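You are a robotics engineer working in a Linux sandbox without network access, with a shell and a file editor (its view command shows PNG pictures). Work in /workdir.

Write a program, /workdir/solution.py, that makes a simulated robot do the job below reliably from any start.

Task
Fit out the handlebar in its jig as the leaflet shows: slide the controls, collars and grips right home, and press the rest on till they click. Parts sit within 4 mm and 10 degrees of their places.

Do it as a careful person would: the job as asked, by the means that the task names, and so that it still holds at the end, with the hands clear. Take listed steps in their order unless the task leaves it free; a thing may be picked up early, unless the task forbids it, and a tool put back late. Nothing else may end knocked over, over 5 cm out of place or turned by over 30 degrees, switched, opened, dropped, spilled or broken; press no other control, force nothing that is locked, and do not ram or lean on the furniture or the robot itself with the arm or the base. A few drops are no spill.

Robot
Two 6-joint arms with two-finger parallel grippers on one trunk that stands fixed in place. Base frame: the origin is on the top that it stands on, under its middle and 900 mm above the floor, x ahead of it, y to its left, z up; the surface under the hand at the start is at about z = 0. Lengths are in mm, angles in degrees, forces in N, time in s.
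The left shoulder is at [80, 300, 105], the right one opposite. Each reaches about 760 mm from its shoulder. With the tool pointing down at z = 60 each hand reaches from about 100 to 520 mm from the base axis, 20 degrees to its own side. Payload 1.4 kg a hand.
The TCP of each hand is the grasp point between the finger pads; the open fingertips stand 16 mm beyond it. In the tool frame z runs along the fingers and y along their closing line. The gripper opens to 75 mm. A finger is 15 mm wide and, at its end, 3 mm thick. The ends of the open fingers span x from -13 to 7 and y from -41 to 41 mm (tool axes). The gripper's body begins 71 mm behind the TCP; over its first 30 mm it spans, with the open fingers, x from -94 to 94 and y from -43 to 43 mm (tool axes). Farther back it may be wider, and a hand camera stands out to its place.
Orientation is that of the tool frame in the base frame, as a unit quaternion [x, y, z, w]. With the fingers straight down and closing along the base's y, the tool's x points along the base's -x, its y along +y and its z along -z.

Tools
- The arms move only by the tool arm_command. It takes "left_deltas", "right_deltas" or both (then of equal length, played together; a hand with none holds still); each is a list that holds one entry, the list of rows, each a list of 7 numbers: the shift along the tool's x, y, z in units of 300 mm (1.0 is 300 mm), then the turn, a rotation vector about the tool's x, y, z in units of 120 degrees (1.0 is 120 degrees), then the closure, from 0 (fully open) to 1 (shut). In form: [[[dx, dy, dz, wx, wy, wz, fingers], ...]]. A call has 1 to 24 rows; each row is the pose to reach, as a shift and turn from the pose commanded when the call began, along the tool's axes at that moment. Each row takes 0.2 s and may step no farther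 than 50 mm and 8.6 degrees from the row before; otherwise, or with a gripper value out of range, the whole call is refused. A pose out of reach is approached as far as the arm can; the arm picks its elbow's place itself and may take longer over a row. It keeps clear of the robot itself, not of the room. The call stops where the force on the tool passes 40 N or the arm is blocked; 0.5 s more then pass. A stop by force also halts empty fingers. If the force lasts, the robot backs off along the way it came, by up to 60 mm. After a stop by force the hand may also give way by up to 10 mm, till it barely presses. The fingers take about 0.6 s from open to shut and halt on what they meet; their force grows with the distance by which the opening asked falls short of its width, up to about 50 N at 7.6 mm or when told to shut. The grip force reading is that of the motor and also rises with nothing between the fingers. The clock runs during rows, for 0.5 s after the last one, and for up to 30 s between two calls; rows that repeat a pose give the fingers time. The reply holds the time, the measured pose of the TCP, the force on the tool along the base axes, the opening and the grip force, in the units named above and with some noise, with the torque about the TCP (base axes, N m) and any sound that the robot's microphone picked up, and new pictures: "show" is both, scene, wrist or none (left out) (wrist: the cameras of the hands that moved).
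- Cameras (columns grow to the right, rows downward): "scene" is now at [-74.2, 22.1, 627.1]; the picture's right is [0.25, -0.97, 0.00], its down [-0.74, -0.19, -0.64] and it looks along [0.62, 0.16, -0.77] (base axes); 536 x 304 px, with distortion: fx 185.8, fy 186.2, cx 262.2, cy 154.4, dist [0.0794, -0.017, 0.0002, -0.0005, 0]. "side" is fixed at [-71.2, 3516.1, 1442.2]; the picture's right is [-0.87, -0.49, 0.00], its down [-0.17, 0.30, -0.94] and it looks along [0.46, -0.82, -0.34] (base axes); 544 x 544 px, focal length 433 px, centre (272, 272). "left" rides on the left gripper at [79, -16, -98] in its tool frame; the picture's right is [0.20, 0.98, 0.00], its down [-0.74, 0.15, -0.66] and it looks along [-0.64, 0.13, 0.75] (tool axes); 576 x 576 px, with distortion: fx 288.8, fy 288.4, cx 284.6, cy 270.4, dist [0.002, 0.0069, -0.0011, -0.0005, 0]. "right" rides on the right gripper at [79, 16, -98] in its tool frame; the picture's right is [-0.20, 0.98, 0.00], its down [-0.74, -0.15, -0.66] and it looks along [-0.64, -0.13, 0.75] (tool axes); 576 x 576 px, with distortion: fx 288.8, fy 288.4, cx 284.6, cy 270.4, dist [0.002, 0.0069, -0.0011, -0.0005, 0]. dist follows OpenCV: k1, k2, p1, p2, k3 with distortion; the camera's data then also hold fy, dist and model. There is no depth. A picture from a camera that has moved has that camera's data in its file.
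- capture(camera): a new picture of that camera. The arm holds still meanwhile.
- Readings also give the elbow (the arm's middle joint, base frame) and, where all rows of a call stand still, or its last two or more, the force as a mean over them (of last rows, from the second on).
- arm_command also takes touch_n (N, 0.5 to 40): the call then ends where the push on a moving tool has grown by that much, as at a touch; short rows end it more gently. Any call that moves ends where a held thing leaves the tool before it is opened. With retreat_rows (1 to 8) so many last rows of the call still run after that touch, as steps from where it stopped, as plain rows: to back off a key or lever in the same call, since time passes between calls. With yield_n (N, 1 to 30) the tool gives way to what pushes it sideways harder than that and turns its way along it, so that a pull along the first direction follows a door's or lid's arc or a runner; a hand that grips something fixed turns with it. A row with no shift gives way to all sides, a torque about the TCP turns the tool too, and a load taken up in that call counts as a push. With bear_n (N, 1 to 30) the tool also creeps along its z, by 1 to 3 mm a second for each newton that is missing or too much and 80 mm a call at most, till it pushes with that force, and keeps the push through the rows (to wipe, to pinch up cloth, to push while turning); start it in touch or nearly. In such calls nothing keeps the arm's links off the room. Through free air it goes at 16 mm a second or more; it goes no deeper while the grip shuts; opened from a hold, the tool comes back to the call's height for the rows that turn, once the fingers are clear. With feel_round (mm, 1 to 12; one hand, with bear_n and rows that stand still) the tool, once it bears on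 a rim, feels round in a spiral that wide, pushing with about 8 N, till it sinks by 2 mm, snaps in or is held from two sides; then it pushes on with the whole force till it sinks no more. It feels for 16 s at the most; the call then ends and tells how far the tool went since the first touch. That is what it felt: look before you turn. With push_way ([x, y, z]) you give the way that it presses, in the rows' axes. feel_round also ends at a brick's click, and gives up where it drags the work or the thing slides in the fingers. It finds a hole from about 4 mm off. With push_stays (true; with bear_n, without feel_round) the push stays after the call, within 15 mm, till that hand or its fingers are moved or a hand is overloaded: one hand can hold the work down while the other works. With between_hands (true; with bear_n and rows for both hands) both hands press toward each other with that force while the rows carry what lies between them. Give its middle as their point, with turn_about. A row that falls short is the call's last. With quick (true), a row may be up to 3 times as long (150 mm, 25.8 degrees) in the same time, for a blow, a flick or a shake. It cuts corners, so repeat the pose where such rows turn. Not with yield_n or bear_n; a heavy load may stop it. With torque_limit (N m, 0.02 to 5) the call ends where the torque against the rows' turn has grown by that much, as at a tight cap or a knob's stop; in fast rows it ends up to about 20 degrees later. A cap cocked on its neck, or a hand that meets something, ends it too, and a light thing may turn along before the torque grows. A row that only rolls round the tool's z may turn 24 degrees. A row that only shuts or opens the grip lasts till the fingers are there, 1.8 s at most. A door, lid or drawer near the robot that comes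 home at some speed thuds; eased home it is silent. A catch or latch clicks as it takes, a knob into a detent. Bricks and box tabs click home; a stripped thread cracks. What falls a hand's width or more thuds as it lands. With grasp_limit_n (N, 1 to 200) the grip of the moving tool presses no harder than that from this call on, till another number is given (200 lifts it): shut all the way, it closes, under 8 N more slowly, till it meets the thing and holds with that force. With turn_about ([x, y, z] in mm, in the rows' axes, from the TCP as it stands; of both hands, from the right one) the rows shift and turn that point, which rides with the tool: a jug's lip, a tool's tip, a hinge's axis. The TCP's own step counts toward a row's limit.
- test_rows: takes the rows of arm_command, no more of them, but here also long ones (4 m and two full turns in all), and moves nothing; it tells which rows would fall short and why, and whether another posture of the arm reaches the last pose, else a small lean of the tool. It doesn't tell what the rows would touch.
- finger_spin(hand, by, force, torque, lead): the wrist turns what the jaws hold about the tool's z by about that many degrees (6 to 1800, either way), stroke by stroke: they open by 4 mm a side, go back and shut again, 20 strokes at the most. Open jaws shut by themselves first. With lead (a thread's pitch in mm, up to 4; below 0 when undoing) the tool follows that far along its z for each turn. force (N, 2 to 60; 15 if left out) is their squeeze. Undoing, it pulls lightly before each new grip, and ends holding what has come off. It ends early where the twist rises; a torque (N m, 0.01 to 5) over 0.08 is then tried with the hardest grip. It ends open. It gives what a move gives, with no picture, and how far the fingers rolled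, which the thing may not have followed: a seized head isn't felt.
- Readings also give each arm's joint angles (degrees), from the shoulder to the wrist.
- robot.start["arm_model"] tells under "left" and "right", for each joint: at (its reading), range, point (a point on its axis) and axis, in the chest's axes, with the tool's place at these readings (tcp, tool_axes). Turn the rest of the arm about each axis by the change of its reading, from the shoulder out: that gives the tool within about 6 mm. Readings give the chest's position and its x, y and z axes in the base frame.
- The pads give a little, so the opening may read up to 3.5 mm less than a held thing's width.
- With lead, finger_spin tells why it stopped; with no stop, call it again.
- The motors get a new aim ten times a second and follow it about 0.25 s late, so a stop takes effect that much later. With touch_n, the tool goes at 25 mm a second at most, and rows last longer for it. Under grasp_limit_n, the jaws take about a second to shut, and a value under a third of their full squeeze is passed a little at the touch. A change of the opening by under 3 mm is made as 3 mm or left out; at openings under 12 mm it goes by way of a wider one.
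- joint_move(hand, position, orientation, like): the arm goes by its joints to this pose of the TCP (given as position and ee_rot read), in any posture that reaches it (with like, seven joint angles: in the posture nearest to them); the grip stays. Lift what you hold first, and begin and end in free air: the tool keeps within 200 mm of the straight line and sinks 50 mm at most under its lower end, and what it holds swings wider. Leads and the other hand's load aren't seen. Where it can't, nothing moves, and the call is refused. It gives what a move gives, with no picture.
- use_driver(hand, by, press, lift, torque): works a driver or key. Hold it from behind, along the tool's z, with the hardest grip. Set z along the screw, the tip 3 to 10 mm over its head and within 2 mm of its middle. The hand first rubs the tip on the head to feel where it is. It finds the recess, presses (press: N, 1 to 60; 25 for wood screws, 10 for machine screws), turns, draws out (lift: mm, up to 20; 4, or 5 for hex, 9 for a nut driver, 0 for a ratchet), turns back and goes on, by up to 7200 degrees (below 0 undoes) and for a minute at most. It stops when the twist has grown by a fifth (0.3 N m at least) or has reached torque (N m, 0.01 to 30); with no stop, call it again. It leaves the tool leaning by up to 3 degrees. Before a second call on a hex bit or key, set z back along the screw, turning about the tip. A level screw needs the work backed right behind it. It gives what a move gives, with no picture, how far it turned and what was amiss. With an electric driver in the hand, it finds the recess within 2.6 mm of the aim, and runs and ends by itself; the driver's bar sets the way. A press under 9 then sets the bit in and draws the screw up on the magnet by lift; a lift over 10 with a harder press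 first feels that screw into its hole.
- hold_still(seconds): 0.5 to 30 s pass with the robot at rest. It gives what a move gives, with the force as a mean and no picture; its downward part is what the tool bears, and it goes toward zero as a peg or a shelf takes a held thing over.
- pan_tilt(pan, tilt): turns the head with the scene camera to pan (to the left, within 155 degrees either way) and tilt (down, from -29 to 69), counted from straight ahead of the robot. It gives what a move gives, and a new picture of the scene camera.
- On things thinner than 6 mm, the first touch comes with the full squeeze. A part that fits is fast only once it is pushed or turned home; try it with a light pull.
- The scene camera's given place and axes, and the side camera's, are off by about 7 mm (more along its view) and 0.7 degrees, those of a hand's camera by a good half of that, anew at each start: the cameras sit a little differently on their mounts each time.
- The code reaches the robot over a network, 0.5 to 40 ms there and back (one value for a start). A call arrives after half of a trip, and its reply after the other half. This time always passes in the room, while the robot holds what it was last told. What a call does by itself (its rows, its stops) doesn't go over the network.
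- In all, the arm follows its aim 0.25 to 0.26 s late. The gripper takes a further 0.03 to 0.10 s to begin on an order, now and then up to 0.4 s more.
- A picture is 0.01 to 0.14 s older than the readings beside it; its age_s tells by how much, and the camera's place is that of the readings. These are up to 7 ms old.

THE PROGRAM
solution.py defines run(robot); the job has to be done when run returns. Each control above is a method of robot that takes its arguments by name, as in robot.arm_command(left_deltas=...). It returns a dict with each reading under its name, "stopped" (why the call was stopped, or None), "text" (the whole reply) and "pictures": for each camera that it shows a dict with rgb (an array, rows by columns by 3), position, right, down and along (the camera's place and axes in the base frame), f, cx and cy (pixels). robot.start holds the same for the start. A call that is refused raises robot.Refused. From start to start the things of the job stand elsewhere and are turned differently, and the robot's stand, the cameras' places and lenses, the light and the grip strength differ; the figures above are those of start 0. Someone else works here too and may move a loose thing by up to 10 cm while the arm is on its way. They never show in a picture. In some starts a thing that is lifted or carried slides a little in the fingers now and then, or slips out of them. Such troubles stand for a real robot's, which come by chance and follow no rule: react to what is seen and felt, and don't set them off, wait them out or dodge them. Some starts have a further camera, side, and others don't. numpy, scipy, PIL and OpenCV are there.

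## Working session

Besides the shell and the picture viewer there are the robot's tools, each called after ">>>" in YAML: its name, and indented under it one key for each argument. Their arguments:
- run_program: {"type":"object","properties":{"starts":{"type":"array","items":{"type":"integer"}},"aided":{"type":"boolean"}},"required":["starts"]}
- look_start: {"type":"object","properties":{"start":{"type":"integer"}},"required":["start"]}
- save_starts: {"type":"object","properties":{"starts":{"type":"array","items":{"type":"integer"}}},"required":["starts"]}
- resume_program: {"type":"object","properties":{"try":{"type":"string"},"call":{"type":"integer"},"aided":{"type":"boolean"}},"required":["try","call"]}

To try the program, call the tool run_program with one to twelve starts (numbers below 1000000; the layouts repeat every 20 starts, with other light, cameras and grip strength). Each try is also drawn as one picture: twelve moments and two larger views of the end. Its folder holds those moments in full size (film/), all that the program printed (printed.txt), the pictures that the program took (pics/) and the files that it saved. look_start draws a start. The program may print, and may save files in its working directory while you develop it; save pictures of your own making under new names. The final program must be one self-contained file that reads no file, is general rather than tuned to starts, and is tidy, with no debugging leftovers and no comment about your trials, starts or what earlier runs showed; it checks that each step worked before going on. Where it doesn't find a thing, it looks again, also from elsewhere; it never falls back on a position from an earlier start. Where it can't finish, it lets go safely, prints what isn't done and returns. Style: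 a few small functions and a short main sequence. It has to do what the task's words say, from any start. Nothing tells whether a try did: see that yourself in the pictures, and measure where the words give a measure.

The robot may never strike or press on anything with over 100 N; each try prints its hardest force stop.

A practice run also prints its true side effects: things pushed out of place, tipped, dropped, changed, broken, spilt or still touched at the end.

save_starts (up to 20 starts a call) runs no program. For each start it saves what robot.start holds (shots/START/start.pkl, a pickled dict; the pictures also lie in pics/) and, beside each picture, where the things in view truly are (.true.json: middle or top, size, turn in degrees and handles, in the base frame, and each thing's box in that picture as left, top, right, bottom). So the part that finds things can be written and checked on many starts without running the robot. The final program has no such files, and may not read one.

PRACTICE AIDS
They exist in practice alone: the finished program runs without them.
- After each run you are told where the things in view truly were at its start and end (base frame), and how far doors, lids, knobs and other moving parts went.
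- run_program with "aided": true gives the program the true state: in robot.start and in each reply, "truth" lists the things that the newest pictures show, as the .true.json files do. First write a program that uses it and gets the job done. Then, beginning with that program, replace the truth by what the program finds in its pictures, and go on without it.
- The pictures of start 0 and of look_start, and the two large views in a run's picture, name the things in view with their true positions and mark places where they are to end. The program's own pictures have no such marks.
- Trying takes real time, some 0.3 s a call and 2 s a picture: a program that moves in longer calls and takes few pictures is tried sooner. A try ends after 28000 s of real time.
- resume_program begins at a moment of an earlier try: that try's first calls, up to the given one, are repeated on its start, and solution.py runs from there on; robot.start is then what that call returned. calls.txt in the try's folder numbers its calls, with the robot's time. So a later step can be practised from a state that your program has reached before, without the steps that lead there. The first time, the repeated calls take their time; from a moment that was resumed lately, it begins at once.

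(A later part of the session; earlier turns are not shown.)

```bash
cd /workdir; cat src/f_job.py; cat dev/hooks.py dev/full.py mk.sh
```

```text
# ---------------------------------------------------------------- moving among the things

HOVER = 32           # height over its hold from which the hand comes down on a part
LOOKOUTS = [(-25, 170, 81, -75, 30), (-30, 100, 111, -10, 22), (-20, 230, 96, 0, 20), (-15, 300, 55, -10, 15)]


def station(arm, x, y, z, yaw, lean):
    """A pose of the tool; y and yaw count toward the arm's own side."""
    return pose((x, y * arm.outward, z)) @ pointing(yaw * arm.outward, lean)


def obstacles(parts, but):
    return cKDTree(np.concatenate([carry(T, shape.skin) for shape, T in scenery(parts, but)]))


def before_leaflet(points):
    return AHEAD + (points[..., 2] - MAT) / 5 - points[..., 0]


def motor_gap(arm, T):
    """The gap between the leaflet and the motor that stands out from the wrist, away from the arm's foot."""
    away = (carry(T, WRIST) - carry(arm.base, arm.foot[:3, 3])) * (1, 1, 0)
    motor = carry(T, WRIST) + 54 * unit(away - away @ T[:3, 2] * T[:3, 2])
    return before_leaflet(motor) - 36 if LEAFLET[0] - 30 < motor[1] < LEAFLET[1] + 30 else np.inf


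def clearances(arm, tools, opening, tree):
    """For each tool pose the least gap, up to 20 mm, between the hand with what it holds and anything else."""
    solids = hand(opening) + [(CAMERA, arm.mount)] + ([(arm.held.shape, arm.hold)] if arm.held else [])
    points = np.concatenate([carry(T, shape.skin[::7 if shape is PALM else 2]) for shape, T in solids])
    points = np.array([carry(T, points) for T in tools])
    gaps = tree.query(points, distance_upper_bound=20)[0], points[..., 2] - MAT, before_leaflet(points)
    return np.minimum(np.min(gaps, axis=(0, 2)), [motor_gap(arm, T) for T in tools]).clip(max=20)


def travel(arm, goal, parts):
    """Takes the tool to the goal by the first way that is clear: direct, or up, over and down."""
    def over(q, height, ahead):
        T = arm.tool(q)
        return arm.joints(pose((min(T[0, 3], ahead), T[1, 3], max(T[2, 3], height)), T[:3, :3]), q)
    end, tree, ways = arm.joints(goal), obstacles(parts, arm.held), []
    for height, ahead in [(height, x) for height in (MAT, -20, 20, 50, 80, 110) for x in (AHEAD, 70)]:
        stops = [arm.q, over(arm.q, height, ahead), over(end, height, ahead), end]
        path = np.concatenate([arm.line(first, last) for first, last in zip(stops, stops[1:])])
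        tools = np.array([arm.tool(q) for q in path])
        gaps = clearances(arm, tools, max(arm.opening, arm.asked), tree)
        wanted = np.min([gaps[i] + norm(tools[:, :3, 3] - tools[i, :3, 3], axis=1) / 4 for i in (0, -1)], 0).clip(max=18)
        ways.append((np.maximum(wanted - 1 - gaps, 0).sum(), gaps, path))
        if ways[-1][0] == 0:
            break
    _, gaps, path = min(ways, key=lambda way: way[0])
    if gaps.min() < min(gaps[0], gaps[-1], 8) - 3:
        raise Setback("there is no clear way for the hand")
    arm.follow(path, np.where(gaps < 17, 12, 30))


def withdraw(arm):
    arm.move(shifted(arm.tool(), UP * 25 - arm.tool()[:3, 2] * 15))


def park(arms, parts):
    for arm in arms:
        goal = arm.base @ station(arm, 230, 340, 180, -20, 20)
        if not arm.held and norm(between(arm.tool(), goal)[:3]) > 30:
            travel(arm, goal, parts)


# ---------------------------------------------------------------- finding everything

def locate(arm):
    """Looks for the jig from high up, from one place after another. Returns the view that shows it."""
    arm.move(arm.base @ station(arm, 230, 300, 190, 0, 20), pace=25)
    for y in (50, 170, -40, 290):
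        arm.move(arm.base @ station(arm, 215, y, 205, -20, 25), pace=30)
        view = View(arm)
        find_jig(arm, view)
        if arm.located:
            see_jig(arm, view, [])
            return view
    raise Setback("the jig is not to be seen")


def tour(arm, parts, aside=0):
    views = [] if arm.located else [locate(arm)]
    for x, y, *rest in LOOKOUTS:
        travel(arm, station(arm, x + aside, y + aside, *rest), parts)
        views.append(look(arm, parts))
    park([arm], parts)
    return views


def survey(arms, parts):
    """Finds the parts whose places aren't known, the coloured ones first; for any that is missing it looks again."""
    views = []
    for aside in (0, 35):
        views += [view for arm in arms for view in tour(arm, parts, aside)]
        for part in sorted(parts, key=lambda part: np.ptp(part.colours[0]) < 0.1):
            if part.pose is None and not find(part, views, parts, 0) and aside:
                find(part, views, parts, 180)
        if all(part.pose is not None for part in parts):
            return


# ---------------------------------------------------------------- picking

def plan_hold(arm, part, parts):
    """The hold, its width and the part's final pose that leave the most room at both ends, and a view of the part."""
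    def room(T, away, opening, force):
        leeway = min(arm.leeway(T, force), arm.leeway(shifted(T, away))) - 2
        return min(leeway, clearances(arm, [T, shifted(T, away)], opening, tree).min()) if leeway > 0 else 0

    def in_view(T):
        eye = inv(T @ arm.mount)
        blockers = [(shape, eye @ at) for shape, at in scenery(parts, part)]
        return 1 - hidden(carry(eye @ part.pose, part.shape.skin[::5]), blockers).mean()
    tree, plans, part.pose = obstacles(parts, part), [], part.levelled()
    for rank, (hold, width) in enumerate(choices := part.choices()):
        first = min(room(part.pose @ hold, UP * HOVER, gape(width, 16), np.zeros(3)), 7)
        first *= in_view(shifted(part.pose @ hold, UP * HOVER)) * (0.2 + in_view(part.pose @ hold))
        for spin in range(0, 360, 30) if part.round and first > 0 else [0]:
            home = part.home @ turn("z", spin)
            second = min(room(home @ hold, -part.way * (part.entry + 15), gape(width, 8), part.way * 28 * part.clicks), 5)
            if first > 0 and second > 0:
                plans.append((np.log(first * second) - rank / len(choices) / 2 - (spin > 0), hold, width, home))
    if not plans:
        part.pose = part.pose if part.engaged() else None
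        raise Setback(f"there is no room to take the {part.name}")
    return max(plans, key=lambda plan: plan[0])[1:]


def reach_for(arm, part, hold, parts):
    """Brings the open fingers round the part. They come down only once they are seen to be right above it."""
    travel(arm, shifted(part.pose @ hold, UP * HOVER), parts)
    for _ in range(3):
        if not see_part(arm, part, part.levelled(), part.unsure(7, 10), parts):
            part.pose = part.pose if part.engaged() else None
            raise Setback(f"the {part.name} is not where it was")
        above = shifted(part.pose @ hold, UP * HOVER)
        off = norm(between(arm.tool(), above)[:3])
        if off > 2.5:
            arm.move(above, pace=6)
        if off < 10:
            break
    for attempt in range(3):
        arm.move(part.pose @ hold, pace=6, shake=1.3 * (attempt > 1))
        see_part(arm, part, part.levelled(), part.unsure(2.5, 3), parts)
        if norm(between(arm.tool(), part.pose @ hold)[:3]) < 2:
            break


def pick(arm, part, parts):
    hold, arm.width, part.home = plan_hold(arm, part, parts)
    arm.work, arm.asked = part, gape(arm.width, 16)
    reach_for(arm, part, hold, parts)
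    arm.grip(arm.width - 2.5 if part.soft else 0)
    if abs(arm.opening - arm.width + 1.5) > 4:
        raise Setback(f"the fingers missed the {part.name}")
    arm.held, arm.hold = part, inv(arm.tool()) @ part.pose
    arm.hold[1, 3] = inv(hold)[1, 3]
    if not part.engaged():
        part.taken_at = part.pose
        arm.move(shifted(arm.tool(), UP * HOVER))
    look(arm, parts)


# ---------------------------------------------------------------- fitting

def align(arm, target, parts):
    """Brings the held part to the target in free air, by eye."""
    part = arm.held
    for attempt in range(4):
        arm.move(target @ inv(arm.hold), pace=6, shake=1.5 * (attempt > 0))
        look(arm, parts)
        miss = carry(part.pose, part.nose) - carry(target, part.nose)
        if norm(np.cross(miss, part.way)) < 1 and norm(between(part.pose, target)[3:]) < 0.035:
            return


def pushing(arm, target, force, pace, shake=0.0):
    """The course that takes the held part toward the target, pushing with this force."""
    return {arm: arm.course(arm.way_to(target @ inv(arm.hold)), pace, force, shake)}


def thread(arm, part, parts):
    """Puts the held part over the bar's end. Later tries feel their way down across the end, a little to each side."""
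    aim = np.array([(0, 0, 1.5, -1.5, 3, -3)[part.tries % 6], 0, -0.8 * (part.shape in (COLLAR, GRIP, CAP))])
    on, sweep = shifted(part.before_home(max(part.entry - 4, 1)), aim), UP * 4 * (part.tries > 0)
    align(arm, shifted(part.before_home(part.entry + 7), aim + sweep), parts)
    if part.tries:
        play(pushing(arm, shifted(on, sweep), 2 * part.way, 6))
        play(pushing(arm, shifted(on, -sweep), 2 * part.way, 0.7))
    play(pushing(arm, on, 2 * part.way, 6, shake=1.6), wait=2)


def insert(arm, part, parts):
    """Dips a corner of the held part past the socket's rim, draws it against the rim's wall and sets the part level."""
    def dipped(corner):
        slope, nose = np.minimum(1.5 / foot, 0.1) * corner, carry(part.home, part.nose)
        return pose(nose + UP * (RIM - 1.5)) @ twist((0, 0, 0, -slope[1], slope[0], 0)) @ pose(-nose) @ part.home

    def room(corner):
        T = shifted(dipped(corner), UP * 6) @ inv(arm.hold)
        return min(arm.leeway(T) - 3, clearances(arm, [T], arm.opening, tree)[0])
    foot, tree = part.shape.skin[part.shape.skin[:, 2] < part.nose[2] + 0.1, :2].max(0), obstacles(parts, part)
    corner = sorted([(1, 1), (1, -1), (-1, 1), (-1, -1)], key=room, reverse=True)[part.tries % 4]
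    T, wall = dipped(corner), np.r_[corner, 0] * (-1 if part.shape is COVER else 1)
    align(arm, shifted(T, UP * 11 - 2 * wall), parts)
    play(pushing(arm, shifted(T, -2 * wall), -UP, 3), wait=1)
    play(pushing(arm, shifted(T, wall), 2.2 * wall - 2 * UP, 4, shake=1.5))
    play(pushing(arm, part.before_home(1.2), wall - 4 * UP, 3, shake=1.6), wait=1)


def engage(arm, part, parts):
    """Gets the held part on the bar or into its socket."""
    travel(arm, part.before_home(part.entry + 20) @ inv(arm.hold), parts)
    look(arm, parts)
    for _ in range(6):
        (thread if part.on_bar else insert)(arm, part, parts)
        part.tries += 1
        look(arm, parts)
        if part.engaged():
            return
    raise Setback(f"the {part.name} does not go on")


def slide(arm, part, parts):
    """Slides the held part along the bar till it is home, pushing harder where it sticks."""
    force = 2
    while force < 13:
        left = part.shortfall()
        goal = max(left - (14 if left > part.entry - 10 else 48), 0)
        force = force if goal else max(force, 5)
        play(pushing(arm, part.before_home(goal), force * part.way, 8, shake=1.5 * (force > 2)), wait=2)
        look(arm, parts)
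        if not goal and part.shortfall() < 1.8:
            return
        if not goal or part.shortfall() > (left + goal) / 2:
            force += 2.5
    if not part.seated():
        raise Setback(f"the {part.name} sticks on the bar")


def clicked(step):
    return sum(part.heard for part in step) >= sum(part.clicks for part in step)


def bear(arms, force):
    """Pushes the held parts on from where the joints stand. The arms stop by themselves at what they can't bear."""
    with suppress(Setback):
        play({arm: arm.course([arm.q], 6 if force else 15, force * arm.held.way) for arm in arms}, wait=2)


def press(arms, step):
    """Presses the held parts harder and harder till they click, and lets the arms unbend again."""
    for force in (11, 16, 21, 26, 31, 36):
        if not clicked(step):
            bear(arms, force)
    bear(arms, 0)
    bear(arms, 0)


def let_go(arm, part, parts):
    """Opens the fingers, draws back, and looks where the part sits."""
    arm.release()
    withdraw(arm)
    see_part(arm, part, part.levelled(), part.unsure(2.5, 3), parts)


def fit(arms, step, parts):
    """Fits the parts of a step, one for each of these arms, going on from wherever they are."""
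    for arm, part in zip(arms, step):
        if not arm.held:
            pick(arm, part, parts)
        if not part.engaged():
            engage(arm, part, parts)
    if step[0].clicks:
        press(arms, step)
    else:
        slide(arms[0], step[0], parts)
    for arm, part in zip(arms, step):
        part.pose = part.home
        let_go(arm, part, parts)
        part.fitted = clicked(step) and part.seated()
    if not all(part.fitted for part in step):
        raise Setback(f"the {step[0].name} is not home")


# ================= dev hooks
import pickle, time, traceback
np.set_printoptions(precision=1, suppress=True, linewidth=220)
LOG = open('log.txt', 'w'); REC = []; FITS = []; CALL = [0]; LAST = {'r': {}}; ARMS = {}; TRUTH = {}
_print = print
def log(*a): _print(f'[{CALL[0]}]', *a, file=LOG, flush=True)
SHAPES = {id(v): k for k, v in list(globals().items()) if isinstance(v, Shape)}; SHAPES.update({id(v): k for k, v in FINGERS.items()})
class Spy:
    def __init__(s, robot): s.robot, s.start, s.Refused = robot, robot.start, robot.Refused
    def __getattr__(s, name):
        def call(**kw):
            CALL[0] += 1
            t = time.time(); r = getattr(s.robot, name)(**kw); LAST['r'] = r; r['wall'] = (t, time.time())
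            r['aims'] = {k: (a.aim.copy(), a.sag.copy()) for k, a in ARMS.items()}
            REC.append((name, kw, {k: ({c: {a: b for a, b in p.items() if a != 'rgb'} for c, p in v.items()} if k == 'pictures' else v) for k, v in r.items()}))
            extra = [l for l in r['text'].split('\n') if l.strip() and not l.startswith(('time', 'left_', 'right_', 'chest', 'head pan', 'left joints', 'right joints', 'stops so far'))]
            if extra or name != 'arm_command': log('TEXT', name[:5], ' | '.join(extra)[:130], 'F', r['left_force'], r['right_force'])
            if CALL[0] % 100 == 0: dump()
            return r
        return call
_init = Arm.__init__
def init(s, robot, side): _init(s, robot, side); ARMS[side] = s
Arm.__init__ = init
_fit = Picture.fit
def fit_(s, group, guess, spread, others):
    out = _fit(s, group, guess, spread, others); nm = lambda g: [(SHAPES.get(id(a), 'GRIP'), T) for a, T in g]
    if not LAST.get('finding'): FITS.append(dict(call=CALL[0], group=nm(group), guess=guess, spread=spread, others=nm(others), out=out))
    return out
Picture.fit = fit_
def v6(T):
    v = between(np.eye(4), T); return np.r_[v[:3], np.degrees(v[3:])]
def truth(part):
    key = part.name.split()[-1]
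    c = [t for t in LAST['r'].get('truth') or [] if key in t['name'] and (key not in ('grip', 'display') or t['name'].split()[-1] == key)]
    c.sort(key=lambda t: norm(np.array(t['centre']) - [250, 70, 94] - part.pose[:3, 3]))
    if not c: return ''
    sk = carry(part.pose, part.shape.skin); mid = (sk.min(0) + sk.max(0)) / 2
    return f"true-est {np.array(c[0]['centre']) - [250, 70, 94] - mid} yaw {c[0]['yaw']} tilt {c[0]['tilt']}"
def tell(arm, part, tag):
    qs = ' '.join(('j' if f['group'][0][0] == 'JIG' else '') + '%d' % (100 * f['out'][2]) for f in FITS[-5:] if f['call'] == CALL[0])
    rel = np.r_[part.pose[:3, 3] - part.home[:3, 3], v6(pose(R=part.pose[:3, :3] @ part.home[:3, :3].T))[3:]]
    log(f"{tag} {part.name} q {qs} rel", rel, 'tcp', carry(inv(part.pose), arm.tool()[:3, 3]), 'f', arm.force, 'op', arm.opening, truth(part))
def wrap(name, after=None, before=None):
    f = globals()[name]
    def g(*a, **k):
        if before: before(*a, **k)
        try: out = f(*a, **k)
        except Setback as e: log('SETBACK in', name, e); raise
        if after: after(out, *a, **k)
        return out
    globals()[name] = g
wrap('see_held', lambda out, arm, *a: tell(arm, arm.held, 'held'))
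wrap('see_part', lambda out, arm, part, *a: tell(arm, part, 'seen' if out else 'UNSEEN'))
def found(out, part, *a):
    LAST['finding'] = False
    if not out: return log('MISSING', part.name)
    e = min((part.pose[:2, 3] - np.subtract(v, (250, 70)) for k, v in KNOWN.items() if k == part.name or 'signal' in k and 'signal' in part.name), key=norm)
    log('found', part.name, e, round((heading(part.pose) - heading(part.home) + 180) % 360 - 180))
wrap('find', found, lambda *a: LAST.update(finding=True))
wrap('plan_hold', lambda out, arm, part, parts: log('PLAN', part.name, arm.side, 't', LAST['r'].get('time'), 'lean', round(np.degrees(np.arccos(-out[0][2, 2]))), 'yaw', [round(np.degrees(np.arctan2(-T[0, 1], T[1, 1]))) for T in (part.pose @ out[0], out[2] @ out[0])], out[1]))
for _n in ('pick', 'thread', 'slide', 'press', 'let_go', 'insert', 'recover', 'survey', 'park', 'inspect', 'put_away'):
    if _n in globals(): wrap(_n, None, None if _n == 'park' else lambda *a, _n=_n: log('>>', _n))
def print(*a):
    log('PRINT', *a)
    if not str(a[0]).startswith('Setback'): _print(*a)
def dump():
    pickle.dump(dict(rec=REC, fits=FITS), open('rec.pkl', 'wb'))
KNOWN = {'light switch': (386, 102), 'bell': (378, 212), 'throttle': (320, -200), 'brake lever': (290, 292), 'right collar': (240, -204), 'left collar': (240, 308), 'right grip': (382, -254),
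         'left grip': (382, 358), 'right end cap': (240, -252), 'left end cap': (240, 356), 'display': (378, 158), 'cover': (308, -276), 'key': (360, -174), 'lamp': (379, 267), 'right signal': (336, -142), 'left signal': (388, -142)}
main = globals().get('run')
def run(robot):
    t0 = time.process_time()
    try: experiment(Spy(robot))
    except Exception: log(traceback.format_exc()); _print(traceback.format_exc()[-200:])
    log('END cpu', time.process_time() - t0, 'time', LAST['r'].get('time')); dump()
def which(robot): return int(round(robot.start['left_position'][2] * 10 + robot.start['right_position'][2] * 10))
def experiment(robot): main(robot)
#!/bin/bash
cd /workdir; cat src/[a-g]_*.py > dev/core.py
if [ -n "$1" ]; then cat dev/core.py dev/hooks.py dev/$1.py > solution.py; else cat src/*.py > solution.py; fi
python -m py_compile solution.py
```

```bash
cd /workdir; cat dev/lg.sh dev/t31.py dev/rp.py dev/jq.py; ls runs | tail -30; python dev/t31.py 017
```

```text
#!/bin/bash
# lg.sh run lo hi [step]
awk -v lo=$2 -v hi=$3 '{n=$1; gsub(/[][]/,"",n); if (n+0>=lo && n+0<=hi) print}' /workdir/runs/$1/log.txt | grep -v -E "survey|TEXT stops so far: [0-9]+$" | sed 's/light switch/switch/; s/brake lever/brake/; s/right /R/; s/left /L/; s/  */ /g; s/\[ /[/g; s/true-est/d/; s/\.0 tilt/ t/; s/yaw //' | cut -c1-${W:-190}
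# per part: attempts, opening at thread, true-est errors at last look before each first thread/insert push, time taken
import re,sys,collections,glob,numpy as np
T=collections.defaultdict(list)
for d in sorted(glob.glob(f'/workdir/runs/{sys.argv[1]}_*/log.txt')):
    L=open(d).read().split('\n'); part=None; n=collections.Counter(); D={}; OP={}; pk={}; last=None
    for i,l in enumerate(L):
        m=re.match(r'\[(\d+)\] PLAN (.*) (left|right) t',l)
        if m: part=m[2]
        m=re.match(r'\[(\d+)\] (held|seen) (.*) q .* op ([\d.]+) true-est \[(.*)\]',l)
        if m:
            v=np.array(m[5].split(),float)
            if m[2]=='seen' and part not in D: pk[part]=v
            if m[2]=='held' and n[part]==1 and part not in D: D[part]=v; OP[part]=m[4]
        if '>> thread' in l or '>> insert' in l: n[part]+=1
    for p in D: T[p].append((d[-10:-8],n[p],OP[p],D[p],pk.get(p)))
for p,v in T.items():
    E=np.array([x[3] for x in v]); P=np.array([x[4] for x in v]); f=lambda a:'%4.1f %4.1f %4.1f'%tuple(a)
    print('%-13s tries %-26s'%(p,' '.join(str(x[1]) for x in v)),'d',f(np.median(E,0)),'sd',f(E.std(0)),'| pick',f(np.median(P,0)),'sd',f(P.std(0)), ' '.join(x[2] for x in v) if 'grip' in p else '')
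# helpers for recorded runs: Run(name).shot(call) / .picture(call) / .fits ; CLI: rp.py out scale cols [-f] run:call[:x0,y0,x1,y1] ...
import pickle,sys,os,glob
exec(open('/workdir/dev/core.py').read()); np.set_printoptions(precision=1,suppress=True,linewidth=220)
def v6(T):
    v = between(np.eye(4), T); return np.r_[v[:3], np.degrees(v[3:])]
def shapes(g): return [((FINGERS[n] if n in FINGERS else globals()[n]),T) for n,T in g if n is not None]
class Run:
    def __init__(s,name):
        s.dir=f'/workdir/runs/{name}'; d=pickle.load(open(s.dir+'/rec.pkl','rb')); s.rec,s.fits=d['rec'],d['fits']
        files=sorted((f for f in glob.glob(s.dir+'/pics/*.png') if not os.path.basename(f).startswith('000')),key=lambda f:(int(os.path.basename(f).split('_')[0]),f))
        calls=[(i+1,c) for i,(n,k,r) in enumerate(s.rec) for c in sorted(r.get('pictures') or {})]
        s.files=dict(zip(calls,files)); s.side={i:c for i,c in calls}
        if len(calls)!=len(files): print('pics',len(files),'calls',len(calls))
    def shot(s,call,side=None):
        side=side or s.side[call]; return dict(s.rec[call-1][2]['pictures'][side],rgb=cv2.imread(s.files[call,side])[...,::-1].copy())
    def picture(s,call,side=None): return Picture(s.shot(call,side))
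def overlay(P,items,sc,box=None):
    x0,y0,x1,y1=box or (0,0,*P.size); im=cv2.resize(P.rgb[y0:y1,x0:x1,::-1],None,fx=sc,fy=sc,interpolation=cv2.INTER_CUBIC)
    for group,T,others,col in items:
        pts,_=P.visible(group,T,others)
        for u,v in (P.project(carry(T,pts))-(x0,y0)+0.5)*sc: cv2.circle(im,(int(u),int(v)),0 if sc<1.5 else 1,col,-1)
    return im[::-1,::-1].copy()
def sheet(out,ims,cols):
    H=max(i.shape[0] for i in ims); W=max(i.shape[1] for i in ims); ims=[cv2.copyMakeBorder(i,0,H-i.shape[0],0,W-i.shape[1],0) for i in ims]
    while len(ims)%cols: ims.append(np.zeros_like(ims[0]))
    cv2.imwrite(out,np.vstack([np.hstack(ims[r:r+cols]) for r in range(0,len(ims),cols)]))
if __name__=='__main__':
    a=sys.argv[1:]; fit='-f' in a; a=[x for x in a if x!='-f']; runs={}; ims=[]; box=None
    for spec in a[3:]:
        p=spec.split(':')
        if p[0]: name=p[0]
        R=runs.get(name) or runs.setdefault(name,Run(name)); call=int(p[1])
        if len(p)>2: box=tuple(map(int,p[2].split(',')))
        items=[(shapes(f['group']),f['out'][0],shapes(f['others']),(0,255,255) if f['group'][0][0]=='JIG' else (255,0,255)) for f in R.fits if f['call']==call and fit]
        im=overlay(R.picture(call),items,float(a[1]),box); cv2.putText(im,f'{name[-2:]}:{call}',(3,14),0,0.5,(0,255,255),1); ims.append(im)
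    sheet(a[0],ims,int(a[2]))
# jq.py run side lo hi : joint-space view of calls
import pickle,sys,numpy as np
np.set_printoptions(precision=2,suppress=True,linewidth=220,floatmode='fixed')
rec=pickle.load(open(f'/workdir/runs/{sys.argv[1]}/rec.pkl','rb'))['rec']; side=sys.argv[2]; J=[0,1,3,4,5,6]
for i in range(int(sys.argv[3]),int(sys.argv[4])+1):
    n,k,r=rec[i-1]
    if side+'_deltas' not in k: continue
    q=np.array(r[side+'_joint angles'])[J]; q0=np.array(rec[i-2][2][side+'_joint angles'])[J]
    aim,sag=np.degrees(rec[i][2]['aims'][side]); aim0,sag0=np.degrees(r['aims'][side])
    f=lambda v:' '.join('%5.2f'%x for x in v)
    print(i,'%2d'%len(k[side+'_deltas'][0]),'P' if k.get('show') else ' ','dq',f(q-q0),'| aim-q',f(aim-q),'| sag',f(sag),'|',r[side+'_force'])
013_start41
013_start42
013_start43
014_start32
014_start33
014_start34
014_start35
014_start36
014_start37
014_start38
014_start39
014_start40
014_start41
014_start42
014_start43
015_start38
015_start41
015_start43
017_start32
017_start34
017_start39
017_start40
017_start44
017_start45
017_start46
017_start47
017_start48
017_start49
017_start50
017_start51
light switch  tries 1 1 1 1 1 1 1 1 1 1 1 1    d -0.5  1.1 -0.5 sd  0.4  1.1  0.6 | pick -0.2  1.8  0.5 sd  1.3  1.7  0.7 
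bell          tries 1 1 1 1 1 1 1 1 1 1 1 1    d -0.5 -0.3 -0.7 sd  0.4  0.5  0.6 | pick -0.1 -1.1  0.0 sd  0.7  1.0  0.4 
throttle      tries 1 1 1 1 1 1 1 1 1 1 1 1    d -0.8  0.1  0.2 sd  0.5  0.8  0.5 | pick  1.8 -0.3  0.4 sd  1.2  1.9  0.6 
brake lever   tries 1 1 1 1 1 1 1 1 1 1 1      d -0.3  0.6  1.2 sd  1.0  0.6  0.5 | pick  0.8  0.6 -0.4 sd  0.7  0.9  0.4 
right collar  tries 1 1 1 1 1 1 1 1 1 1 1      d -0.1  0.0  0.3 sd  0.9  0.5  0.5 | pick  0.1  1.8  0.4 sd  1.1  0.7  0.7 
left collar   tries 1 1 1 1 1 1 1 1 1 1 1      d -1.2  0.3  0.3 sd  1.2  0.9  0.5 | pick -0.5 -0.8 -0.1 sd  0.5  0.7  0.4 
right grip    tries 1 1 1 1 1 1 1 1 1 1 1      d -0.2 -0.4  1.3 sd  0.7  0.9  0.6 | pick  0.5  0.5 -0.8 sd  1.2  1.8  0.8 30.4 30.4 30.4 30.7 30.4 30.5 30.4 30.7 30.5 30.2 30.7
left grip     tries 1 1 1 1 1 1 1 1 1 7 1      d -1.4  0.1  0.6 sd  0.8  0.5  0.8 | pick -1.3  0.0 -0.4 sd  1.0  1.0  0.5 30.2 30.6 30.4 30.7 30.6 30.5 30.4 30.7 30.2 30.5 30.4
right end cap tries 1 3 1 1 1 1 1 2 1 24 1     d  0.3 -1.1  0.3 sd  0.8  2.0  0.7 | pick -0.6  0.2 -0.6 sd  1.3  3.0  0.5 
left end cap  tries 1 1 1 1 1 1 1 1 1 1        d -1.4  0.9  0.6 sd  0.2  0.7  0.4 | pick -1.1 -0.1  0.3 sd  0.4  0.7  0.4 
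display       tries 1 1 1 1 1 1 1 1 1          d  0.3  0.2 -0.6 sd  1.3  1.0  0.5 | pick  0.5  1.5  0.6 sd  0.6  0.4  0.5 
cover         tries 1 1 1 1 1 1 1 2 1          d -0.3  0.1  0.6 sd  1.2  0.5  0.8 | pick -2.5  1.8  0.2 sd  0.8  0.9  0.8 
key           tries 1 1 2 5 1 2 1 1 9          d -2.7  0.6  1.6 sd  1.2  0.6  0.7 | pick -1.4  0.8  0.7 sd  1.1  1.2  0.3 
lamp          tries 1 6 1 1 1 1 1 3            d  0.6  1.1 -0.1 sd  1.0  0.9  0.8 | pick -0.4  0.6  0.3 sd  0.9  0.8  0.3 
right signal  tries 1 1 2 1 1 1 1 1            d -0.3 -0.2  0.4 sd  0.9  0.5  0.5 | pick  0.3  1.3  0.8 sd  0.9  1.5  0.4 
left signal   tries 34 3 7 2 17 36 11 6        d -0.6 -1.1  0.9 sd  1.2  1.4  0.8 | pick -1.2  0.2  1.4 sd  1.0  1.4  0.1 
```

```bash
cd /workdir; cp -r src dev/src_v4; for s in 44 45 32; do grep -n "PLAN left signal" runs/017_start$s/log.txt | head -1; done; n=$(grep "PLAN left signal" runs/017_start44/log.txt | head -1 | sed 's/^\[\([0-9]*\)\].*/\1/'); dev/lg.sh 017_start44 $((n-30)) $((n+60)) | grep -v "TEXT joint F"
```

```text
301:[472] PLAN left signal right t 936.3 lean 30 yaw [30, 90] 19.2
313:[489] PLAN left signal right t 986.1 lean 30 yaw [30, 30] 19.2
331:[512] PLAN left signal right t 1031.7 lean 30 yaw [30, 90] 19.2
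[444] seen lamp q j59 81 rel [-0. -1.2 0.7 -0. 0.7 0.2] tcp [2.2 9.2 49. ] f [-2.6 1.4 -1.6] op 42.0 d [1. 1.2 0.3] -90 t 0
[445] >> pick
[445] PLAN Rsignal right t 884.9 lean 10 [90, 90] 19.2
[447] seen Rsignal q 78 rel [19.2 -171.8 -77.6 0. -0. -1.9] tcp [-1.8 -0.2 58.6] f [-1.9 -2.1 -1.2] op 35.4 d [-0. 1.8 0.4] -90 t 0
[450] seen Rsignal q 65 rel [18.6 -172.5 -77.7 0.1 -0. 0.2] tcp [0.9 -0.4 28.3] f [0.9 0.2 1.5] op 35.4 d [0.6 2.6 0.5] -90 t 0
[452] seen Rsignal q 70 rel [19. -172.7 -77.6 0.1 -0. 0.1] tcp [0.3 -2. 26.1] f [1.2 1.9 1. ] op 35.4 d [0.2 2.7 0.5] -90 t 0
[455] held Rsignal q 45 51 rel [19.1 -172.5 -46.5 -0. 0.5 0. ] tcp [-0.1 -2.3 25.9] f [-0.1 0.7 -1.2] op 18.5 d [-0. 2.5 -0.6] -90 t 0
[457] held Rsignal q j54 78 75 rel [0.3 -0.4 29.5 0.3 -0.5 -0.1] tcp [0.3 -2.4 25.9] f [-2.5 -4.3 -3.3] op 18.5 d [1. -0.5 -1.7] -90 t 1
[457] >> insert
[459] held Rsignal q j51 73 68 rel [-1.1 1.6 10.9 5.4 5.8 0.1] tcp [-0. -2.1 26. ] f [3.1 5. 1.4] op 18.5 d [0.2 0.4 0.4] -90 t 7
[463] held Rsignal q j52 66 76 rel [0.8 -0.5 1.3 0.1 -0.1 0.2] tcp [0.1 -1.8 26.3] f [-0.4 1.2 4. ] op 18.5 d [0.5 -0.5 -0.4] -90 t 1
[463] >> press
[465] TEXT arm_c heard: snap F [-0.4, 0.1, 0.0] [-0.7, -1.0, 12.6]
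[467] >> let_go
[472] seen Rsignal q j62 100 rel [-0.1 -0.4 0.7 0.3 1.1 -0.2] tcp [-1.5 -4.9 67.2] f [-3.3 -3.1 -2.2] op 29.4 d [0.1 0.4 0.2] -90 t 0
[472] >> pick
[472] PLAN Lsignal Rt 936.3 lean 30 [30, 90] 19.2
[474] seen Lsignal q 69 rel [74.4 -255.3 -77.2 0.1 -0. -60.1] tcp [-11.5 -2. 55.8] f [3.4 0.8 -0.1] op 35.4 d [-3.2 1.3 0. ] -90 t 0
[477] seen Lsignal q 69 rel [73.4 -253.4 -79. -0.1 -0. -60.2] tcp [-7.1 -5.1 27. ] f [0. -1. 1.3] op 35.4 d [-2.2 -0.6 1.8] -90 t 0
[479] seen Lsignal q 72 rel [73.3 -253.3 -78.7 -0.1 0. -60.1] tcp [-7.5 -4.3 24.4] f [-2.7 -2. -0.3] op 35.4 d [-2.1 -0.7 1.5] -90 t 0
[482] held Lsignal q 75 72 rel [73.8 -254.7 -48.3 -0.3 0.1 -60.2] tcp [-8. -4.3 23.3] f [-0.6 0.3 -2.3] op 19.0 d [-2.6 -0.3 0.2] -90 t 0
[484] held Lsignal q 47 48 rel [0.3 -1.6 31.5 0.3 -0.1 -1. ] tcp [-8. -3.9 23.6] f [1.7 2.9 2.7] op 19.0 d [1.9 -4.3 0.3] -31 t 1
[484] >> insert
[486] held Lsignal q 70 63 rel [-1.7 -1.8 13.7 -5.4 5.7 -0.1] tcp [-7.8 -4.1 23.8] f [-4. -5.4 -2.4] op 19.0 d [-0.1 -2.2 0.6] -30 t 8
[491] held Lsignal q j49 j31 0 0 rel [12.2 6.9 -0.4 1.2 -2.4 -0.2] tcp [-7.8 -4.1 23.8] f [1.5 1.3 2.1] op 19.0 d [2.5 -2.7 1.4] -30 t 3
[491] >> insert
[493] held Lsignal q 78 77 rel [1.7 -1.9 15.6 -5.7 -5.9 0.1] tcp [-7.9 -4. 23.8] f [-2. -4.4 -1.6] op 19.0 d [1.7 -3.2 1.7] -29 t 9
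[498] held Lsignal q j50 55 57 rel [-14.4 7.7 1.6 1.1 2.2 1.2] tcp [-7.6 -4.3 24. ] f [-1.1 1.4 2. ] op 19.0 d [1.2 -1.5 -1.6] -28 t 2
[498] >> insert
[500] held Lsignal q j51 0 0 rel [2.6 0.8 7.1 4.6 -5.5 0.4] tcp [-7.6 -4.3 24. ] f [2. 4.9 1.3] op 19.0 d [-0.3 -1.9 0.2] -30 t 7
[502] held Lsignal q 64 66 rel [1.6 1.3 13.4 5.4 -5.5 0. ] tcp [-7.8 -4.2 23.8] f [1. 1.2 0.5] op 19.0 d [0.6 -2.3 0.9] -30 t 8
[506] held Lsignal q j40 j42 0 0 rel [-4.2 -2.5 3.1 -0.3 0.5 0.2] tcp [-7.8 -4.2 23.8] f [0.5 0.9 5.4] op 19.0 d [2.3 -2.6 1.8] -30 t 0
[506] >> press
[512] TEXT arm_c stopped in row 5 (Rhand): the arm was blocked; the commanded pose is now the measured one F [-0.1, -0.8, -0.4] [0.5, -0.5, 7.6]
[515] >> let_go
[520] seen Lsignal q 54 rel [1.3 1.9 3.8 -0.4 0.7 0. ] tcp [-19.7 -5.3 62.2] f [-0.6 -0.1 -2.2] op 29.0 d [-0.3 -0. -1.9] -25 t 60
[520] PRINT Setback: the Lsignal is not home.
[520] >> recover
[524] >> pick
[524] PLAN Lsignal left t 1049.1 lean 10 [0, 0] 19.2
[526] seen Lsignal q j75 45 rel [0.3 2.1 3.9 -0.4 0.7 0. ] tcp [3.6 -2.2 57.2] f [-1.7 1.9 -2.7] op 35.0 d [0.7 -0.2 -2. ] -25 t 60
[529] seen Lsignal q j64 46 rel [-1.7 2.1 3.7 -0.5 0.6 0.2] tcp [3. -0.6 25.5] f [2.7 -1.9 0.8] op 35.0 d [2.8 -0.2 -1.8] -25 t 60
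[531] seen Lsignal q j74 48 rel [-1.6 2.1 3.7 -0.5 0.6 0.1] tcp [-1.8 0.4 25.2] f [3. -1.2 1.9] op 35.0 d [2.7 -0.2 -1.8] -25 t 60
[532] SETBACK in pick the fingers missed the Lsignal
[532] PRINT Setback: the fingers missed the Lsignal.
[532] >> recover
```

```bash
cd /workdir; export OMP_NUM_THREADS=1 OPENBLAS_NUM_THREADS=1; python dev/rp.py /tmp/a.png 1 3 -f 017_start44:457 :459 :463 :484 :486 :491
```

```text
(no output)
```

View /tmp/a.png

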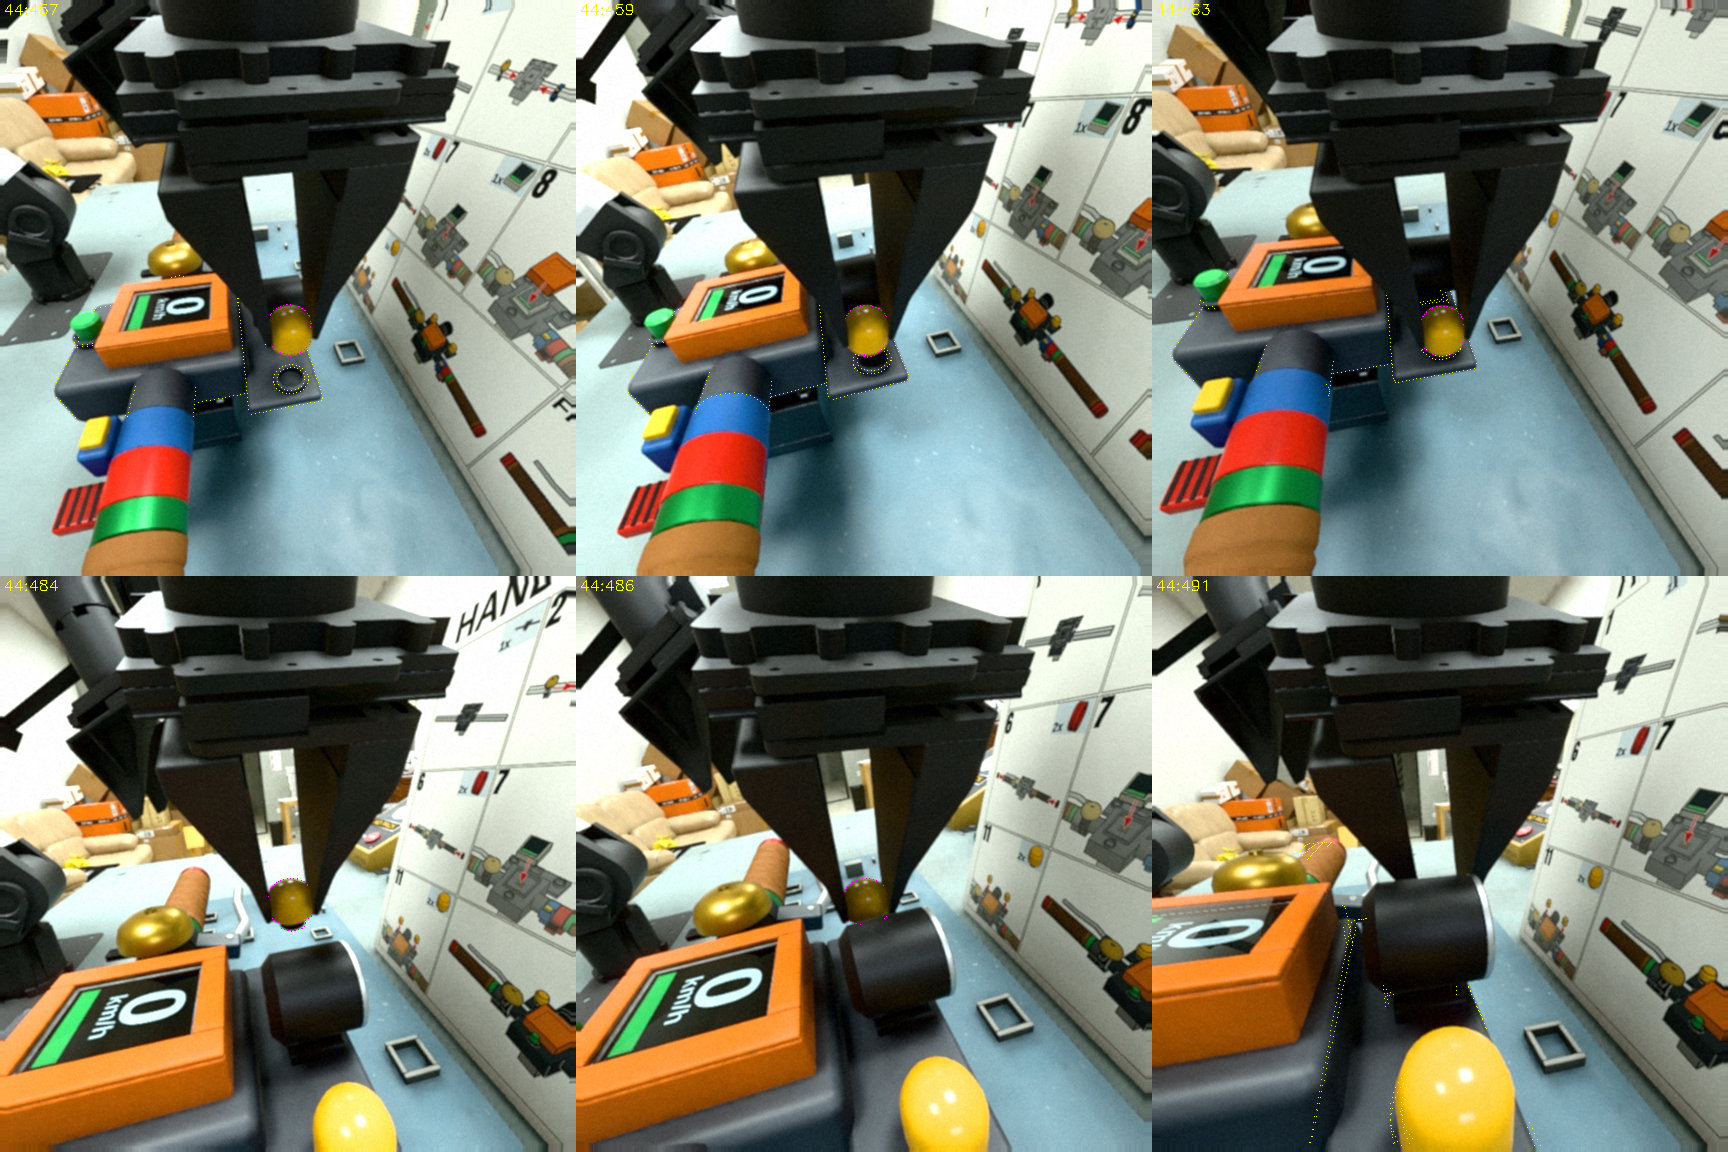

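```bash
cd /workdir; cat dev/sim.py; cat dev/t38.py; cat dev/ed.py; cat dev/smoke.py
```

```text
# offline kinematic stand-in: perfect arm, no pictures; checks planning only.  usage: sim.py exp [start]
import pickle,time,sys,os
os.chdir('/tmp')
exec(open('/workdir/dev/core.py').read())
class R:
    start=pickle.load(open('/workdir/shots/%s/start.pkl'%(sys.argv[2] if len(sys.argv)>2 else 0),'rb')); Refused=Exception
_course=Arm.course; ROWS=[0]; N=[0]
def course(s,path,pace,force=np.zeros(3),shake=0):
    c=_course(s,path,pace,force,shake); s.next=np.array(path[-1]); P=[s.chain(a)[0] for a in [s.aim,*c]]; ROWS[0]+=len(c)+5; N[0]+=1+len(c)//22
    st=np.array([between(A,B) for A,B in zip(P,P[1:])]); assert norm(st[:,:3],axis=1).max()<50 and norm(st[:,3:],axis=1).max()<0.15,st
    m=np.degrees(np.minimum(c-s.limits[:,0],s.limits[:,1]-c).min(0))
    if m.min()<0.1: print('   AT LIMIT',m,force)
    if norm(force)==36 and VERB: print('   36N load deg',np.degrees(s.load(s.next,force)),'margin',m)
    if np.ndim(pace) and VERB: print('   travel',s.side,len(c),'rows top',max(s.tool(q)[2,3] for q in path).round(),'to',s.tool(s.next)[:3,3],round(s.leeway(s.tool(s.next))))
    s.f=norm(force); return c
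Arm.course=course; VERB='-v' in sys.argv
def play(courses,wait=0,**o):
    for a,c in courses.items():
        a.aim=c[-1]; a.q=getattr(a,'next',a.q); a.opening=a.asked or max(a.width-1.5,0)
        if a.held and getattr(a,'f',0)>=30 and ('-p' not in sys.argv or not a.width): a.held.heard=1
class View:
    def __init__(s,arm): ROWS[0]+=4; N[0]+=1; s.camera=arm.tool()@arm.mount
    def measure(s,shape,guess,*a): return guess,1
    def shown(s,*a): return 1
def stand(s): ROWS[0]+=4; N[0]+=1; s.aim=s.q
Arm.stand=stand
def see_jig(*a): pass
def find_jig(arm,view): arm.base=pose((-250,-70,TABLE)); arm.located=True
def find(p,*a): p.pose=pose(np.r_[np.subtract(KNOWN[p.name],(250,70)),0],p.home[:3,:3])@p.lying; return True
exec(open('/workdir/dev/hooks.py').read()); exec(open(f'/workdir/dev/{sys.argv[1]}.py').read())
def log(*a):
    if a[0] in('PLAN','SETBACK in'): _print('t%.0f n%d'%(ROWS[0]*0.2,N[0]),*a)
t0=time.time(); experiment(R); print('sim s',ROWS[0]*0.2,'calls',N[0],'cpu',time.time()-t0)
import pickle; exec(open('/workdir/dev/core.py').read()); np.set_printoptions(precision=1,suppress=True,linewidth=200)
exec('KNOWN'+open('/workdir/dev/hooks.py').read().split('\nKNOWN')[1].split('\nmain')[0])
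class R: start=pickle.load(open('/workdir/shots/0/start.pkl','rb'))
parts=leaflet(); arms=[Arm(R,s) for s in ('right','left')]
for a in arms: a.base=pose((-250,-70,TABLE))
for p in parts: p.pose=pose(np.r_[np.subtract(KNOWN[p.name],(250,70)),0],p.home[:3,:3])@p.lying
for p in parts:
    arm=hand_for(p,arms); hold,w,home=plan_hold(arm,p,parts); tree=obstacles(parts,p)
    A,B=p.pose@hold,home@hold
    print('%-13s'%p.name,'motor %.0f clear %.1f leeway %.0f | end clear %.1f leeway %.0f'%(min(motor_gap(arm,A),99),clearances(arm,[A],gape(w,16),tree)[0],arm.leeway(A),clearances(arm,[B],gape(w,10),tree)[0],arm.leeway(B,p.way*28*p.clicks)))
    if p.name in('display','lamp'):
        for h,w in p.holds:
            A,B=p.pose@h,home@h
            print('     ',round(heading(h@turn('y',180))),round(np.degrees(np.arccos(-h[2,2]))),'motor %.0f clear %.1f leeway %.0f | end clear %.1f leeway %.0f'%(min(motor_gap(arm,A),99),clearances(arm,[A],gape(w,16),tree)[0],arm.leeway(A),clearances(arm,[B],gape(w,10),tree)[0],arm.leeway(B,p.way*28*p.clicks))) if arm.leeway(A)>0 else 0
    p.pose=p.home=home
print()
for p in parts: p.pose=pose(np.r_[np.subtract(KNOWN[p.name],(250,70)),0],leaflet()[parts.index(p)].home[:3,:3])@p.lying
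for p in parts:
    arm=hand_for(p,arms)
    if p.name in ('light switch','brake lever','display'):
      for hold,w in p.holds[:3]:
        for g in (16,10):
          for k,(sh,T) in enumerate(hand(gape(w,g))+[(CAMERA,arm.mount)]):
            pts=carry(p.pose@hold@T,sh.skin)
            for o,To in scenery(parts,p):
                d,i=cKDTree(carry(To,o.skin)).query(pts)
                if d.min()<4: print(p.name,round(np.degrees(np.arccos(-hold[2,2]))),g,'solid',k,'at',sh.skin[d.argmin()],'world',pts[d.argmin()],'%.1f'%d.min())
    p.pose=p.home
def edit(path, *pairs):
    s=open(path).read()
    for a,b in pairs:
        assert s.count(a)==1,(path,a,s.count(a))
        s=s.replace(a,b)
    open(path,'w').write(s)
def swap(path, first, last, text):
    s=open(path).read(); a=s.index(first); b=s.index(last,a+1) if last else len(s)
    open(path,'w').write(s[:a]+text+s[b:])
# runs solution.py against a fake robot that replays start readings: catches hook errors only
import pickle,os,sys,numpy as np
os.chdir('/tmp')
g={'__name__':'sol'}; exec(open('/workdir/solution.py').read(),g)
st=pickle.load(open('/workdir/shots/0/start.pkl','rb'))
class R:
    start=st
    class Refused(Exception): pass
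    def arm_command(s,**k): return dict(st,stopped=None,text='time: 1\nfoo')
    def joint_move(s,**k): return dict(st,stopped=None,text='time: 1\nfoo')
g['run'](R()); print(open('/tmp/log.txt').read()[-1500:] if os.path.exists('/tmp/log.txt') else '')
```

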